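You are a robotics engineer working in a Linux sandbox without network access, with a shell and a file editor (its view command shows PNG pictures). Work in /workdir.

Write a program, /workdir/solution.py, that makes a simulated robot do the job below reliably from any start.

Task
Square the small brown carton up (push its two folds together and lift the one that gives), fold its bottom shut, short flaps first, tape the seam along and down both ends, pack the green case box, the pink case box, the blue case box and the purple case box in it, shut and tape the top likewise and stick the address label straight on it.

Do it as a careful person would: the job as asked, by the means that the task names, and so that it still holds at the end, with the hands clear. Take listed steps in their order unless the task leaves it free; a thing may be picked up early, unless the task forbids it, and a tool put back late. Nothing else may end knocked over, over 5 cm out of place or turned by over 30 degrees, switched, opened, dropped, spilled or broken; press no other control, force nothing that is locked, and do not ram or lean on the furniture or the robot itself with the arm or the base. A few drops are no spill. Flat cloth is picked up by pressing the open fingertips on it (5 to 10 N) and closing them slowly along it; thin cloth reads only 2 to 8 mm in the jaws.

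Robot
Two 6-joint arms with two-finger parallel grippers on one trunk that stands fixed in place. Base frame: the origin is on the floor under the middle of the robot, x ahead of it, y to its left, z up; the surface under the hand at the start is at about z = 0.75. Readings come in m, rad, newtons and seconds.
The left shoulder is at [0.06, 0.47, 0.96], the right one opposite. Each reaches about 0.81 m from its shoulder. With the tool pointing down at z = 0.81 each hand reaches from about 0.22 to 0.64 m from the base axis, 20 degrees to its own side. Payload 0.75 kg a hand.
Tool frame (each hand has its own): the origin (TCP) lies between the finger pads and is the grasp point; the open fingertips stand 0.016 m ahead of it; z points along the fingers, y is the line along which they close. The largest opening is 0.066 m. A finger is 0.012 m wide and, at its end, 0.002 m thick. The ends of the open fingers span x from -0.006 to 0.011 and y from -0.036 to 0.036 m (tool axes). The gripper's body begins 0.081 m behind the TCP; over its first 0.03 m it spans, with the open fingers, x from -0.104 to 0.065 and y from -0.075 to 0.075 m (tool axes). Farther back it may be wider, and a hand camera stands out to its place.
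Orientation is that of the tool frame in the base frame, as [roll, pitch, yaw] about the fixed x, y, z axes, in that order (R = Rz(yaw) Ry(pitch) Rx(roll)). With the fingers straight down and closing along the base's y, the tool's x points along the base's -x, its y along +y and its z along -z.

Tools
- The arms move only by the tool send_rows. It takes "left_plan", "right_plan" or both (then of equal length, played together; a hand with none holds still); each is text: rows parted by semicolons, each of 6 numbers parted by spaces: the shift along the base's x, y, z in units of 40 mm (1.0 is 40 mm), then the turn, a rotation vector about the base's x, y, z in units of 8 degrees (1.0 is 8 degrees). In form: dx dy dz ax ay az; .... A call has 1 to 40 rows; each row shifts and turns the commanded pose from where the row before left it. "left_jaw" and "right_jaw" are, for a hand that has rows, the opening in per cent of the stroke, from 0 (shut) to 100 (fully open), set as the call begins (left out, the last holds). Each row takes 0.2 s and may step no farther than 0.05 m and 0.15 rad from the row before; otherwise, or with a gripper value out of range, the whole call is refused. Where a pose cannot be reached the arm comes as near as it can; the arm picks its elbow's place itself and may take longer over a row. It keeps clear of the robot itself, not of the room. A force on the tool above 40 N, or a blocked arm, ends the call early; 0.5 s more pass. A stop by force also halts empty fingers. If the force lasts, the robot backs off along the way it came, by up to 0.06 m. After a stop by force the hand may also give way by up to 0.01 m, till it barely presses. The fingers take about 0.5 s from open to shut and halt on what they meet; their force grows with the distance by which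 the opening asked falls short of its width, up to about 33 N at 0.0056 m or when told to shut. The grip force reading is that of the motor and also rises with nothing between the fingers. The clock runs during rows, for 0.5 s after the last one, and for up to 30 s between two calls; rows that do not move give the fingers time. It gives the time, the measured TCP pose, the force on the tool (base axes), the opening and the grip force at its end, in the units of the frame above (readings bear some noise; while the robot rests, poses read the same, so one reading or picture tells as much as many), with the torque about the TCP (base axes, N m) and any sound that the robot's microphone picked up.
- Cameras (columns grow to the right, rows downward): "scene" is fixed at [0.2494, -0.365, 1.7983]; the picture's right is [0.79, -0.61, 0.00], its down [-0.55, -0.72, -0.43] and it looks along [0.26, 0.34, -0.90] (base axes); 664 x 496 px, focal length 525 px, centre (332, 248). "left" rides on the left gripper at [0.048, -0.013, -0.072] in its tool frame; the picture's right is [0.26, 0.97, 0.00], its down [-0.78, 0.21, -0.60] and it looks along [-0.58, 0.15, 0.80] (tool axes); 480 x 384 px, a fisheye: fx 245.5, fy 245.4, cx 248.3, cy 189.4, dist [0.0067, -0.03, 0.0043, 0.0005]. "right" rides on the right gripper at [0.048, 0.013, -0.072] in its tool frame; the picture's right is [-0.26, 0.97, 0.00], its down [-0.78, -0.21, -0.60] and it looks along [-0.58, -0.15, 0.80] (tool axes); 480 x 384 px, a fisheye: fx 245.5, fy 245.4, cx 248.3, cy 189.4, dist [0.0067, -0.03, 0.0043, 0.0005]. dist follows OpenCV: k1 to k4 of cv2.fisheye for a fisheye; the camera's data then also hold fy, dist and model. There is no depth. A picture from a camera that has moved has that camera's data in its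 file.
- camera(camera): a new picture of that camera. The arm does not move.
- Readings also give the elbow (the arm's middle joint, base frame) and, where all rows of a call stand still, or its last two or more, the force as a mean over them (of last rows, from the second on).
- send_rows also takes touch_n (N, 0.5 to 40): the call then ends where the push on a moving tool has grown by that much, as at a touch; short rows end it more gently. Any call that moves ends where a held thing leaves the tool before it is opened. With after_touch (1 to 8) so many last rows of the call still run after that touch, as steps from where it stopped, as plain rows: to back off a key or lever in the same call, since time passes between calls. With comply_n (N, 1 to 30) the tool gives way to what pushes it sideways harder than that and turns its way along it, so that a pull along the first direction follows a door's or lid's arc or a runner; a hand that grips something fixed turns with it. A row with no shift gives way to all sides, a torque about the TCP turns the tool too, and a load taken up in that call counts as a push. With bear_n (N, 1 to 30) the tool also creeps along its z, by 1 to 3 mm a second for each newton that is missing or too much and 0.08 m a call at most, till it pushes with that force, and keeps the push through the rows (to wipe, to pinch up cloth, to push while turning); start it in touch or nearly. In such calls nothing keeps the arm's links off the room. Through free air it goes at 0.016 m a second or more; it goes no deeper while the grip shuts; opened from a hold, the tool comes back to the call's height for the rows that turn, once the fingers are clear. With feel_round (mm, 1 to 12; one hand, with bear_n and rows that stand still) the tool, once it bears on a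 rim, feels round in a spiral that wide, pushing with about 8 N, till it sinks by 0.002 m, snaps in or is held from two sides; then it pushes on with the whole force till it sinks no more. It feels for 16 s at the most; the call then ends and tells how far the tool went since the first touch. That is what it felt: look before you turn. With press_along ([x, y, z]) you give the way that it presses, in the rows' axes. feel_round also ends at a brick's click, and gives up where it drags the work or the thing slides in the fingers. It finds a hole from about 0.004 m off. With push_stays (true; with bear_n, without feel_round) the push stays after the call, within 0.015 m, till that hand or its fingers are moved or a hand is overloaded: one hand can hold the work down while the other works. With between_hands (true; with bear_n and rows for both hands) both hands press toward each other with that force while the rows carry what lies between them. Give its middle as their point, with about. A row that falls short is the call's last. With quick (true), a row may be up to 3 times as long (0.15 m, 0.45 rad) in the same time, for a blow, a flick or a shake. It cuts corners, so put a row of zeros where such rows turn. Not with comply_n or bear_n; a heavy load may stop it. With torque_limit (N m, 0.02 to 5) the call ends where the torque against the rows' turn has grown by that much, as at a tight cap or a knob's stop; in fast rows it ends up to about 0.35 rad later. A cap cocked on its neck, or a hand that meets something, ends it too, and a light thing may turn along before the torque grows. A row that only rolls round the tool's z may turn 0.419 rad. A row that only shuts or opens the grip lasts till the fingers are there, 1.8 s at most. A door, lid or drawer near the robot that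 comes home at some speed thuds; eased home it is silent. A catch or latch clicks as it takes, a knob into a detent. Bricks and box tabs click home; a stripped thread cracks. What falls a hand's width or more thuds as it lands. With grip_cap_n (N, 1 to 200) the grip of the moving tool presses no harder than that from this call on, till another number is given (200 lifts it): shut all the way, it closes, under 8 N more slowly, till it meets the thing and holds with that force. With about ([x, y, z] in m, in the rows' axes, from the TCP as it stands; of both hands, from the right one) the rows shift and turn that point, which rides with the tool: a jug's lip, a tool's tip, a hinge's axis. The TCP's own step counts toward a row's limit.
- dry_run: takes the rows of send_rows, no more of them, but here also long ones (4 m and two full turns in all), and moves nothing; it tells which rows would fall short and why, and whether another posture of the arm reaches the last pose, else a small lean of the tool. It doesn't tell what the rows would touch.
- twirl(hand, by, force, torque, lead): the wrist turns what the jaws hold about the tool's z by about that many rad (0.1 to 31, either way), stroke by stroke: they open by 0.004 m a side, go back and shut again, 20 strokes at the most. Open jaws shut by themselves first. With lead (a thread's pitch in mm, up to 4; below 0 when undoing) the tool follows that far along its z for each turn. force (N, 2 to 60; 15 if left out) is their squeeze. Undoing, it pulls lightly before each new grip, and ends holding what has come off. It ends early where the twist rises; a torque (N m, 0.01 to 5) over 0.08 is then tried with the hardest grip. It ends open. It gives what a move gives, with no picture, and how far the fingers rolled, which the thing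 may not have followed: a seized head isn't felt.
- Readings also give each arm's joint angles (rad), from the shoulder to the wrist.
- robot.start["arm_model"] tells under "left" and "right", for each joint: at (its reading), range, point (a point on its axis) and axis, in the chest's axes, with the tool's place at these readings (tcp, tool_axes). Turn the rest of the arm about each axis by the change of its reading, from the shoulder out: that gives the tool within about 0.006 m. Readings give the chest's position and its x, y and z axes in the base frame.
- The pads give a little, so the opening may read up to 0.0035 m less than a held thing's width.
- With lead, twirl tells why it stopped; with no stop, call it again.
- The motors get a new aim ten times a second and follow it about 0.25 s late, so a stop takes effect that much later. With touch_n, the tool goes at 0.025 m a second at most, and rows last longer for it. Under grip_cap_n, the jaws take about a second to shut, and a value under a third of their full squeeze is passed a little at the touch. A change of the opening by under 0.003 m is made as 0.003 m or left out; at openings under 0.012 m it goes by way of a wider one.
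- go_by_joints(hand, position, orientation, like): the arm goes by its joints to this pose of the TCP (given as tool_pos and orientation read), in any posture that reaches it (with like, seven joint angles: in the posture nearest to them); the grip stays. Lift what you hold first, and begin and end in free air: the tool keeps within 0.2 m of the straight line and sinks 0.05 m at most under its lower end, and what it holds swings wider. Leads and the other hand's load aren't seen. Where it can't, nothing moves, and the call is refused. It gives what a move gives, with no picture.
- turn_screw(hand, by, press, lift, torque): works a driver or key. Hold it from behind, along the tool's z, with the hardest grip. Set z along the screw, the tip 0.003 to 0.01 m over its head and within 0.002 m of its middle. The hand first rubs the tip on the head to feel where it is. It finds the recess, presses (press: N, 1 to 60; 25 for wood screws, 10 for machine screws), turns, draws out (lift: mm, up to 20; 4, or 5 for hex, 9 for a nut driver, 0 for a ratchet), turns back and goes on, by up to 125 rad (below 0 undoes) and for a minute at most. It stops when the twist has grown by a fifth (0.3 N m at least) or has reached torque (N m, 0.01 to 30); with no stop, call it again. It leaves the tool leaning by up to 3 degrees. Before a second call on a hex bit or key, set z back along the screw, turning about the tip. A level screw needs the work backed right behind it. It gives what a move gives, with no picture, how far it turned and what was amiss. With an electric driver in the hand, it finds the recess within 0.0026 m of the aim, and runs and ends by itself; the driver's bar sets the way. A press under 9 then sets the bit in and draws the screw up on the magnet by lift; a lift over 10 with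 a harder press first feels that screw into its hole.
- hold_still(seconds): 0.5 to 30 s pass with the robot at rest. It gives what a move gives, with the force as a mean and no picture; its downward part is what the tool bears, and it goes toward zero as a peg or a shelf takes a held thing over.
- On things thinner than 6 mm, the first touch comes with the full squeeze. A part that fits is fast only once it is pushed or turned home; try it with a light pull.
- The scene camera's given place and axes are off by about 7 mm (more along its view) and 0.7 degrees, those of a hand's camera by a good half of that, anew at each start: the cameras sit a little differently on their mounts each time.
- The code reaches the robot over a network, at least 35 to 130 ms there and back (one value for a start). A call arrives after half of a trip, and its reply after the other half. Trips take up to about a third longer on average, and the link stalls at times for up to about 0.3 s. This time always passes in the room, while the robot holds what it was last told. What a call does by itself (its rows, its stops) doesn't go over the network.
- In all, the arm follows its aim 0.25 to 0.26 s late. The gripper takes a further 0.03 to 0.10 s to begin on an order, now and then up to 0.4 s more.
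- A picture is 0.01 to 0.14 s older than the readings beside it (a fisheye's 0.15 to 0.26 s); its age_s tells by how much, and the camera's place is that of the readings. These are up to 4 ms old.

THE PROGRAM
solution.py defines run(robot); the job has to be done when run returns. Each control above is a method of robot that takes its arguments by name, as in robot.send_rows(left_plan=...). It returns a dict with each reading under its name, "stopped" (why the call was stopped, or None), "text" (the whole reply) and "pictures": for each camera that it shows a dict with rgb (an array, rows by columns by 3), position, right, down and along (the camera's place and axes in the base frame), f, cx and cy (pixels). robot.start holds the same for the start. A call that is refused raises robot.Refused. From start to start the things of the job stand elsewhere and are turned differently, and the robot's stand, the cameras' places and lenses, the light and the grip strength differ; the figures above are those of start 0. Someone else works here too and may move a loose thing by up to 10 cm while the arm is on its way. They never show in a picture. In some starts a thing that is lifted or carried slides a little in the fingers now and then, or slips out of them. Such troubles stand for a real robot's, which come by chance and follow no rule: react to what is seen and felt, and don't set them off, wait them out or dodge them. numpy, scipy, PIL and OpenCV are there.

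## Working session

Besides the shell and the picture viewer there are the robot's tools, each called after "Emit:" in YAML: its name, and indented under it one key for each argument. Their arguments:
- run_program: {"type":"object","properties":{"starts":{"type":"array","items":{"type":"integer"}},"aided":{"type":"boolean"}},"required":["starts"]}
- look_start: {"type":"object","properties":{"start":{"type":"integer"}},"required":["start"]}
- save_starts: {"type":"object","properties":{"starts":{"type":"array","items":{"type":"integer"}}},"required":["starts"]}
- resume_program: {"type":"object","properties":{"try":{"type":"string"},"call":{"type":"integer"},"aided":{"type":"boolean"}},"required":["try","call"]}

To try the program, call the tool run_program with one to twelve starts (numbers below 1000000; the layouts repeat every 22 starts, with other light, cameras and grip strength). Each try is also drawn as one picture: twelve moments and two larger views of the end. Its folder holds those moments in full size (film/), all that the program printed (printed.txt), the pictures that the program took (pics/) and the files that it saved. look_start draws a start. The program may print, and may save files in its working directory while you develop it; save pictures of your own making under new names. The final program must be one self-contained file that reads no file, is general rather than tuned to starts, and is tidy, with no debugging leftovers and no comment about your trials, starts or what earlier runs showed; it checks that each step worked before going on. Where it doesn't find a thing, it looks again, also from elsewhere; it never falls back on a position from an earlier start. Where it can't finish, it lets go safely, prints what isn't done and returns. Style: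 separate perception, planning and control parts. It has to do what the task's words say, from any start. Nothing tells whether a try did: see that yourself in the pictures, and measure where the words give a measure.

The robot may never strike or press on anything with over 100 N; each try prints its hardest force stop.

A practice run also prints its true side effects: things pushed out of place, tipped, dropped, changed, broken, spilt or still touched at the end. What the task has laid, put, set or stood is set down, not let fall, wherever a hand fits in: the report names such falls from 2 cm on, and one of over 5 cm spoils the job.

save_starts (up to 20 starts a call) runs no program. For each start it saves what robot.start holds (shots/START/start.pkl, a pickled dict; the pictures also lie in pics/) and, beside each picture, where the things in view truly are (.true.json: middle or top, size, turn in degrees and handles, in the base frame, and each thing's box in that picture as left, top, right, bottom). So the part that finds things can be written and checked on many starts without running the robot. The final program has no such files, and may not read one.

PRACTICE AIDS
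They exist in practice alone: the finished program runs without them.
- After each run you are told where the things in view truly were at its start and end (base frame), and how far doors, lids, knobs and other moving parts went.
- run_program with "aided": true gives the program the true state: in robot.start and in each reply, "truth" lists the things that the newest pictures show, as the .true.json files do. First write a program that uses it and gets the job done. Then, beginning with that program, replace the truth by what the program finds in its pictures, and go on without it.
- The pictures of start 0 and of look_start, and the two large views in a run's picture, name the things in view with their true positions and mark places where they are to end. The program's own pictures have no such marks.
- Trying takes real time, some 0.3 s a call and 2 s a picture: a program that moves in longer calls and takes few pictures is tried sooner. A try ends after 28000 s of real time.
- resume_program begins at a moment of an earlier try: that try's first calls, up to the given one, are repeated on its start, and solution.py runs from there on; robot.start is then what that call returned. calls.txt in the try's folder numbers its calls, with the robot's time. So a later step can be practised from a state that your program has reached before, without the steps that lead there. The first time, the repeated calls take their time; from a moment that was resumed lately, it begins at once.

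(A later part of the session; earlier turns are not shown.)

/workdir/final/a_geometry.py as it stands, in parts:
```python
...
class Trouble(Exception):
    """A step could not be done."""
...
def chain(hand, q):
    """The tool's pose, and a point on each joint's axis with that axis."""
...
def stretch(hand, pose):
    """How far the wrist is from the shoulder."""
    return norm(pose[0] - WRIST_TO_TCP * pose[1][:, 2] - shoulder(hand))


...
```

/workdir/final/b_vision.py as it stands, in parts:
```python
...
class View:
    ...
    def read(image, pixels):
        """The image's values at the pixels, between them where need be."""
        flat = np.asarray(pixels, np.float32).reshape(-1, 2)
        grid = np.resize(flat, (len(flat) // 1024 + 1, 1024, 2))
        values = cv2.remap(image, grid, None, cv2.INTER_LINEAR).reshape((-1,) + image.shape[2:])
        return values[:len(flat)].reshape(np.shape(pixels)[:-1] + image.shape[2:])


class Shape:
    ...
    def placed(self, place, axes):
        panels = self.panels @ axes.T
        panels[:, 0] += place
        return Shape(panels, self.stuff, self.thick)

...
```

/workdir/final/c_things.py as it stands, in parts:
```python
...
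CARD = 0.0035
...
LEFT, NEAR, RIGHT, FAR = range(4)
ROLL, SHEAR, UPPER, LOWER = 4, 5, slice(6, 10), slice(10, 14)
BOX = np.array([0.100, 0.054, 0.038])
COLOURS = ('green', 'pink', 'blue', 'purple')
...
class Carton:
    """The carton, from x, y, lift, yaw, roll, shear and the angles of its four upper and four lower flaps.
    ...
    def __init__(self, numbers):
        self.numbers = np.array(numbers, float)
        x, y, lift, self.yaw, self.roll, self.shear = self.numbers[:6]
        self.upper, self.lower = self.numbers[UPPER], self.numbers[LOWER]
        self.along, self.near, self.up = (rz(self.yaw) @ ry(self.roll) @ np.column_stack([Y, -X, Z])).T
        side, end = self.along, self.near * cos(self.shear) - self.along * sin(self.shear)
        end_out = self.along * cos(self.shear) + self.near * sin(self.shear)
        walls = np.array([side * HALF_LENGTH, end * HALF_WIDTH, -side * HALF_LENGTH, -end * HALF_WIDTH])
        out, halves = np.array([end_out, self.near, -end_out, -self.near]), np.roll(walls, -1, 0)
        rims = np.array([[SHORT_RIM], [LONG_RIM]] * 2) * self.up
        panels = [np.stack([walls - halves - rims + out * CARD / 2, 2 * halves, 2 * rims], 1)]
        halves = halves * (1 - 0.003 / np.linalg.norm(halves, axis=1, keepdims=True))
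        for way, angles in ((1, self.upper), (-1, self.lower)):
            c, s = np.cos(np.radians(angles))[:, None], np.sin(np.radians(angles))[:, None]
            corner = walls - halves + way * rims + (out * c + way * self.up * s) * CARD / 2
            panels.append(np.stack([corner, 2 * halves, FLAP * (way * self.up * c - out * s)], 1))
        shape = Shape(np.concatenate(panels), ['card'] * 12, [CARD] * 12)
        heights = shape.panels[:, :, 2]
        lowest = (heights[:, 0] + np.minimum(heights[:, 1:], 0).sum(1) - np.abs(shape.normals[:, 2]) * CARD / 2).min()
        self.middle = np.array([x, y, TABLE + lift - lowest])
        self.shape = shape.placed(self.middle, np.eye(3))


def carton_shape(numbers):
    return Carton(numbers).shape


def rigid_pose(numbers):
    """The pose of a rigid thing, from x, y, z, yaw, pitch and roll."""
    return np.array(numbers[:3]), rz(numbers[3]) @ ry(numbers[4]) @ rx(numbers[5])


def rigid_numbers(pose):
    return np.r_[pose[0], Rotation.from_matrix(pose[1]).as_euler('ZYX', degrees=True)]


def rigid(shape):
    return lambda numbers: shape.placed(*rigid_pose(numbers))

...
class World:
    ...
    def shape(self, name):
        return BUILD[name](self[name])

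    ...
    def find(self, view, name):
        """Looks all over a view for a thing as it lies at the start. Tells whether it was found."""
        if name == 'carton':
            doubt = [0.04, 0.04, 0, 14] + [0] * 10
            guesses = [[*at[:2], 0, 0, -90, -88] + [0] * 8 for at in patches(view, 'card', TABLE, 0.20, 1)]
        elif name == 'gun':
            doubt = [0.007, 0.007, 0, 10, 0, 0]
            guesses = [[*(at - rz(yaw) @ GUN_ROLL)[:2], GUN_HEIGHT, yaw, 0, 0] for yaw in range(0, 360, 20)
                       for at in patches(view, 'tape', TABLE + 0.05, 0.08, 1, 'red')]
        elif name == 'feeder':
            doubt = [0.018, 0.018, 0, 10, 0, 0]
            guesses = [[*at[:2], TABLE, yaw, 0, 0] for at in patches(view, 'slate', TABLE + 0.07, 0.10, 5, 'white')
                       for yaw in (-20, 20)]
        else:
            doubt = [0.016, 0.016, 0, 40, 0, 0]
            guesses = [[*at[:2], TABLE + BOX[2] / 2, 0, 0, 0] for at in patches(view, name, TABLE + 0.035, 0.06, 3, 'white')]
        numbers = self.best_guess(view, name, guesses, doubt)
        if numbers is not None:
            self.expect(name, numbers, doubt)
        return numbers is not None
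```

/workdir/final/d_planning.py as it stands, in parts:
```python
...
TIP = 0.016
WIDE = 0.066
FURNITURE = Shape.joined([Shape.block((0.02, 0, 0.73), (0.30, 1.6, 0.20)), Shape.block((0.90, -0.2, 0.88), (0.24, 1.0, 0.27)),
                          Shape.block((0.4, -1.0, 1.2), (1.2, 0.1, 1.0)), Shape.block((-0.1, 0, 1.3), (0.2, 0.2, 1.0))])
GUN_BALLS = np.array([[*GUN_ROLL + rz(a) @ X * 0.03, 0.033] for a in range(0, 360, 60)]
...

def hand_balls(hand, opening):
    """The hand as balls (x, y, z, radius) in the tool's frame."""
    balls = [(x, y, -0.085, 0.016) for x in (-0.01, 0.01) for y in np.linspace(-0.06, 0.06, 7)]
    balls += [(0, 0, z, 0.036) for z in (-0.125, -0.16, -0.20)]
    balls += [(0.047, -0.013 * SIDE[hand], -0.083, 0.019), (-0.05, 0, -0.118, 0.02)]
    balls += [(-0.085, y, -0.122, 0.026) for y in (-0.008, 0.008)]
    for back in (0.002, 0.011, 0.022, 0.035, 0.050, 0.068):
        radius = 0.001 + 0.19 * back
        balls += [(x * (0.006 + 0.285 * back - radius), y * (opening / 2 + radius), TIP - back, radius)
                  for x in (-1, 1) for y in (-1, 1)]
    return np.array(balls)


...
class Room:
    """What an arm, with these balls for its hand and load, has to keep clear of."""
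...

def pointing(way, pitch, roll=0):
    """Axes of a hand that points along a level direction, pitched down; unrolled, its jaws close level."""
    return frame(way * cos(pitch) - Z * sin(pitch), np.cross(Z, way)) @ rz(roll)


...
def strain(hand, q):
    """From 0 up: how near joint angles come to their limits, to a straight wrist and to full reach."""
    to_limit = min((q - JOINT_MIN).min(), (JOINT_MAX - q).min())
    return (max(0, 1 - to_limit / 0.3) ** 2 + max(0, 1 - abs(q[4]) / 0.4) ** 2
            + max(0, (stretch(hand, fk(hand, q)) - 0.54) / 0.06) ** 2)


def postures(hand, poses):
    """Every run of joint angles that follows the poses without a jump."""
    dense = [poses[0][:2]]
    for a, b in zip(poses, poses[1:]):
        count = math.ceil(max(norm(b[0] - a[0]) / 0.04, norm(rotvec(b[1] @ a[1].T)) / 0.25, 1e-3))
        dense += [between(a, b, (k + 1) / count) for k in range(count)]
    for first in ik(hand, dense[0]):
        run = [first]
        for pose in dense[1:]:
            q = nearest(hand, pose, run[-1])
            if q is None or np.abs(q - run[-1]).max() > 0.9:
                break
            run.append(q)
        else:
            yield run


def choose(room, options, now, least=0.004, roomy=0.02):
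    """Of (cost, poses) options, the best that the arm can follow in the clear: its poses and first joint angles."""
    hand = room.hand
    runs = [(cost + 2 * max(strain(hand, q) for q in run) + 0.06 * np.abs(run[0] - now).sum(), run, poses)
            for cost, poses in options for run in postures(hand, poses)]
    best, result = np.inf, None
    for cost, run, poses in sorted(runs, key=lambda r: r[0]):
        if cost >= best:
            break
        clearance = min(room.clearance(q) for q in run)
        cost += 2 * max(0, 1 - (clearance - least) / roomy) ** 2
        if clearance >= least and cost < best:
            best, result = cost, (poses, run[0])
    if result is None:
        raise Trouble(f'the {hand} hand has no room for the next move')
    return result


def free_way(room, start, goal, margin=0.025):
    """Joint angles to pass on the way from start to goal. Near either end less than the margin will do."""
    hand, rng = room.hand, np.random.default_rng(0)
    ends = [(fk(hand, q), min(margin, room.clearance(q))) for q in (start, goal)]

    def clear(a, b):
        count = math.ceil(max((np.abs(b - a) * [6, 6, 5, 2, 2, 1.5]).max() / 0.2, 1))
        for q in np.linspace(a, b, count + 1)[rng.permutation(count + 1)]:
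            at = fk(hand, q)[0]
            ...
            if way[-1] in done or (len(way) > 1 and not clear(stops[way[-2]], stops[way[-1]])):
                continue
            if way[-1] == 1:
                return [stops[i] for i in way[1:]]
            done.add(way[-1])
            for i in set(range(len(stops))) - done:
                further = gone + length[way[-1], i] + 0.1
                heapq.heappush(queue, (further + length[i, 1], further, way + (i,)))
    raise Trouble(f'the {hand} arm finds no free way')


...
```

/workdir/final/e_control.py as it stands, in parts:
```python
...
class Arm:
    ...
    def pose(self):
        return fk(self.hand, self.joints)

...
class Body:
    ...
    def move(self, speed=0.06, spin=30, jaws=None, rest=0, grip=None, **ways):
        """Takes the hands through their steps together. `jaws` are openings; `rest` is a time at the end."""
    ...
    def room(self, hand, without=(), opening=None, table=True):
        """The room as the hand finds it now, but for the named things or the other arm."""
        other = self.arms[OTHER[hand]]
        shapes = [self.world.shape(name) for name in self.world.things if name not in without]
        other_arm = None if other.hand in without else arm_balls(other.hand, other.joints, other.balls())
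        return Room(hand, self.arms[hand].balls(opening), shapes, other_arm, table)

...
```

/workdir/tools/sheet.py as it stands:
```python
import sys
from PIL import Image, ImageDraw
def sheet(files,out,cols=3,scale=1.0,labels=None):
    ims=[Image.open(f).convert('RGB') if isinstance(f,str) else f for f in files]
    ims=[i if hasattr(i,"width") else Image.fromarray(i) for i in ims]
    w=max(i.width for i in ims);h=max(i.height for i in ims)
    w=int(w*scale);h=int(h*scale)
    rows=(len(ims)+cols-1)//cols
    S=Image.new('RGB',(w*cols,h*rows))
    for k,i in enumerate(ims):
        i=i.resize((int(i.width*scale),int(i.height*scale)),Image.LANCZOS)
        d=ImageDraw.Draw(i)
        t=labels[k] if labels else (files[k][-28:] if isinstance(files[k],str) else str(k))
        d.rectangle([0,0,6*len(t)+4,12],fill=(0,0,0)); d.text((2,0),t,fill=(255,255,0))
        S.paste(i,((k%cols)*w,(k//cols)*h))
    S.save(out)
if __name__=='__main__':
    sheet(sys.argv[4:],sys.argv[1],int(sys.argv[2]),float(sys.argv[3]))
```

View /workdir/view/lay.png

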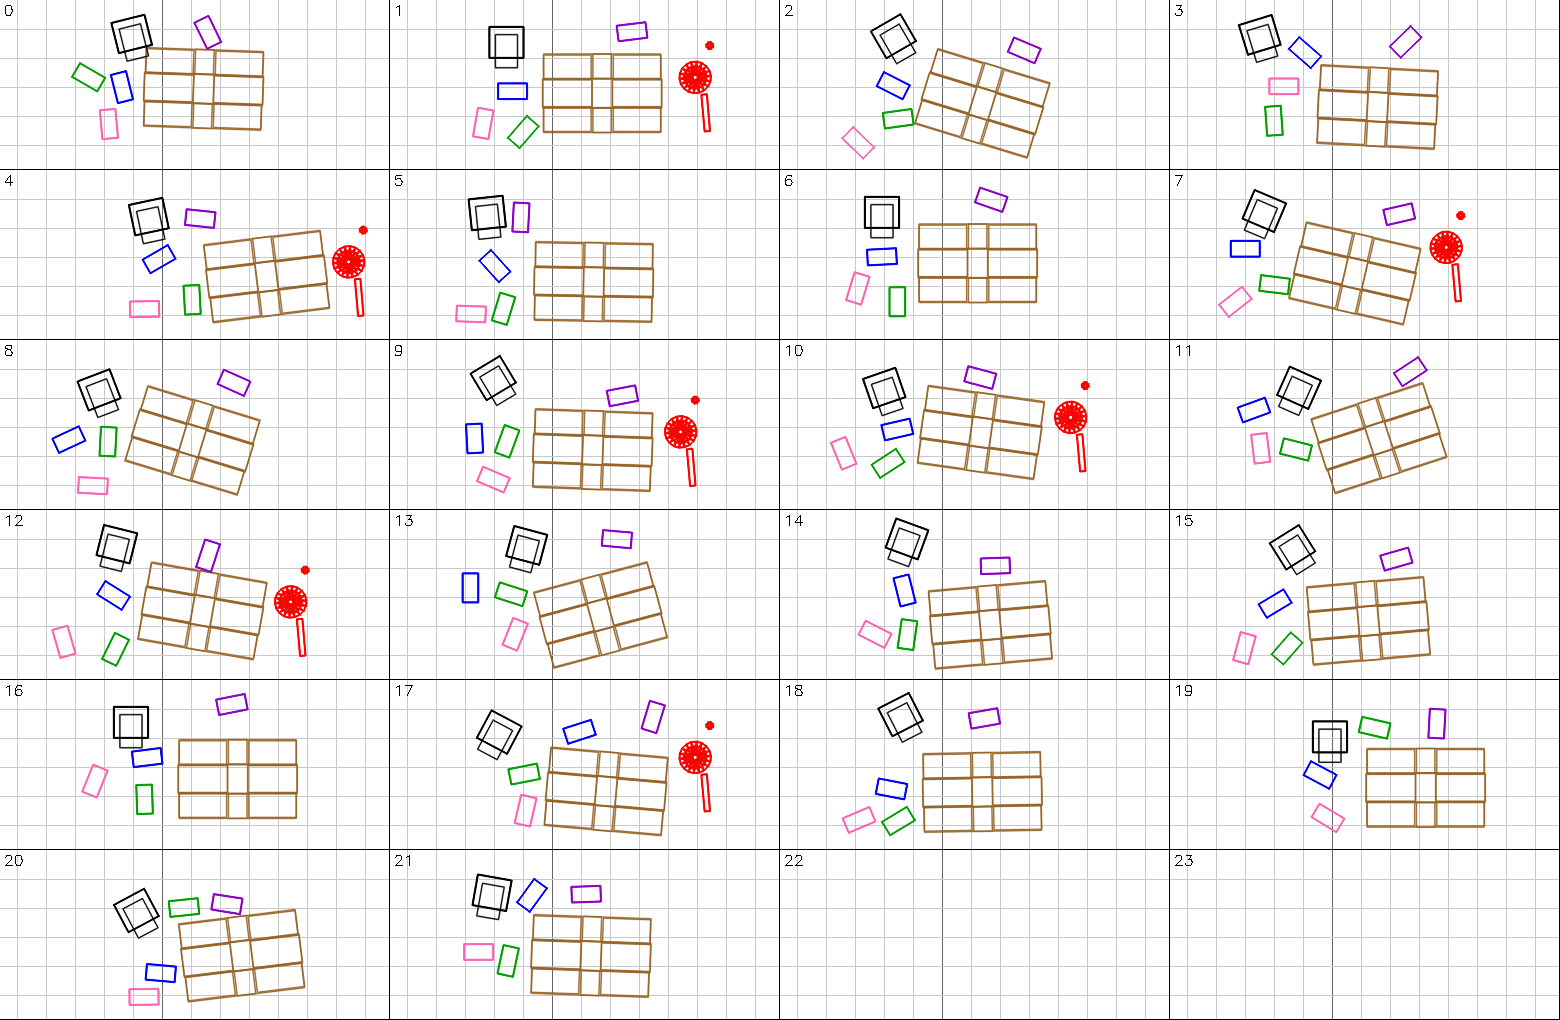

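```bash
cd /workdir; python3 - <<'E'
import re
def sub(f,a,b):
    s=open(f).read(); assert s.count(a)==1,(f,a,s.count(a)); open(f,'w').write(s.replace(a,b))
# things: bases for held things, flap points
f='final/c_things.py'
sub(f,"""        self.shape = shape.placed(self.middle, np.eye(3))
""","""        self.shape = shape.placed(self.middle, np.eye(3))
        self.hinges, self.out = self.middle + walls + rims, out

    def at(self, along, near, up):
        return self.middle + self.along * along + self.near * near + self.up * up

    def on_flap(self, flap, angle, radius, gap=0.0):
        \"\"\"The point over the middle of an upper flap's outer face, were it at that angle, and the face's normal.\"\"\"
        normal = self.out[flap] * cos(angle) + self.up * sin(angle)
        return self.hinges[flap] + radius * (self.up * cos(angle) - self.out[flap] * sin(angle)) + (CARD + gap) * normal, normal

    def but(self, **changes):
        \"\"\"The same carton with some of its numbers changed.\"\"\"
        numbers = self.numbers.copy()
        for name, value in changes.items():
            numbers[CARTON_NUMBERS[name]] = value
        return Carton(numbers)
""")
sub(f,"ROLL, SHEAR, UPPER, LOWER = 4, 5, slice(6, 10), slice(10, 14)\n","""CARTON_NUMBERS = {'place': [0, 1], 'lift': 2, 'yaw': 3, 'roll': 4, 'shear': 5, 'upper': [6, 7, 8, 9],
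                  'short': [6, 8], 'long': [7, 9], 'lower': [10, 11, 12, 13]}
""")
sub(f,"self.numbers[UPPER], self.numbers[LOWER]","self.numbers[6:10], self.numbers[10:]")
sub(f,"""def carton_shape(numbers):
""","""def carton_doubt(**doubts):
    doubt = np.zeros(14)
    for name, value in doubts.items():
        doubt[CARTON_NUMBERS[name]] = value
    return doubt


def carton_shape(numbers):
""")
sub(f,"doubt = [0.04, 0.04, 0, 14] + [0] * 10","doubt = carton_doubt(place=0.04, yaw=14)")
f='final/d_planning.py'
s=open(f).read(); a=s.index('def choose('); b=s.index('def free_way(')
s=s[:a]+'''def choose(room, make, options, now, least=0.004, roomy=0.02):
    """Each option is a cost and the arguments from which `make` makes poses. Gives the arguments of the
    best one that the arm can follow in the clear, and the joint angles with which it begins."""
    hand = room.hand
    runs = [(cost + 2 * max(strain(hand, q) for q in run) + 0.06 * np.abs(run[0] - now).sum(), run, arguments)
            for cost, *arguments in options for run in postures(hand, make(*arguments))]
    best, result = np.inf, None
    for cost, run, arguments in sorted(runs, key=lambda r: r[0]):
        if cost >= best:
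            break
        clearance = min(room.clearance(q) for q in run)
        cost += 2 * max(0, 1 - (clearance - least) / roomy) ** 2
        if clearance >= least and cost < best:
            best, result = cost, (arguments, run[0])
    if result is None:
        raise NoRoom(f'the {hand} hand has no room for the next move')
    return result


'''+s[b:]
s=s.replace('''def hand_balls(''','''class NoRoom(Trouble):
    """No way was found for a move."""


def hand_balls(''',1).replace("raise Trouble(f'the {hand} arm finds no free way')","raise NoRoom(f'the {hand} arm finds no free way')")
s=s.replace('''def pointing(''','''def compose(outer, inner):
    return outer[0] + outer[1] @ inner[0], outer[1] @ inner[1]


def inverse(pose):
    return -pose[1].T @ pose[0], pose[1].T


def pointing(''',1)
s=s.replace("if q is None or np.abs(q - run[-1]).max() > 0.9:","if q is None or np.abs(q - run[-1]).max() > 0.9 or stretch(hand, pose) > REACH:")
s=s.replace("WIDE = 0.066\n","WIDE = 0.066\nREACH = 0.588\n")
open(f,'w').write(s)
E
head -5 runs/055_start1/calls.txt 2>/dev/null || ls runs | tail; tail -3 runs/054*/calls.txt; head -3 runs/054*/calls.txt; ls runs/054*/ | head; cat > /tmp/a.py <<'E'
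exec(open('/workdir/tools/F.py').read())
for h,q in (('left',[-0.05,-0.6,1.8,0,1.7,0]),('right',[-0.3,-0.6,1.8,0,1.7,0]),('right',[-0.3,-0.5,1.9,0,1.2,0])):
    (p,R),P,_=chain(h,np.array(q)); print(p,R[:,2],P[2],P[3],Room(h,hand_balls(h,.066),[]).clearance(np.array(q)))
E
python3 /tmp/a.py
```

```text
1 1.3 s go_by_joints
2 2.5 s go_by_joints
3 3.3 s send_rows
4 4.0 s send_rows
5 4.8 s send_rows
243 285.7 s send_rows
244 285.7 s camera
245 285.8 s camera
1 3.2 s send_rows
2 4.3 s send_rows
3 5.1 s send_rows
calls.txt
film
film.png
log.pkl
pics
printed.txt
solution.py
[0.2673 0.4804 1.156 ] [ 0.239  0.012 -0.971] [-0.0597  0.464   1.2415] [0.2195 0.478  1.3502] 0.07500103779796373
[ 0.2583 -0.5313  1.156 ] [ 0.2286 -0.0707 -0.971 ] [-0.0545 -0.4346  1.2415] [ 0.2126 -0.5172  1.3502] 0.07500103779796372
[ 0.3538 -0.5609  1.1317] [ 0.4925 -0.1523 -0.8569] [-0.0271 -0.4431  1.252 ] [ 0.2553 -0.5304  1.303 ] 0.10122507855781171
```

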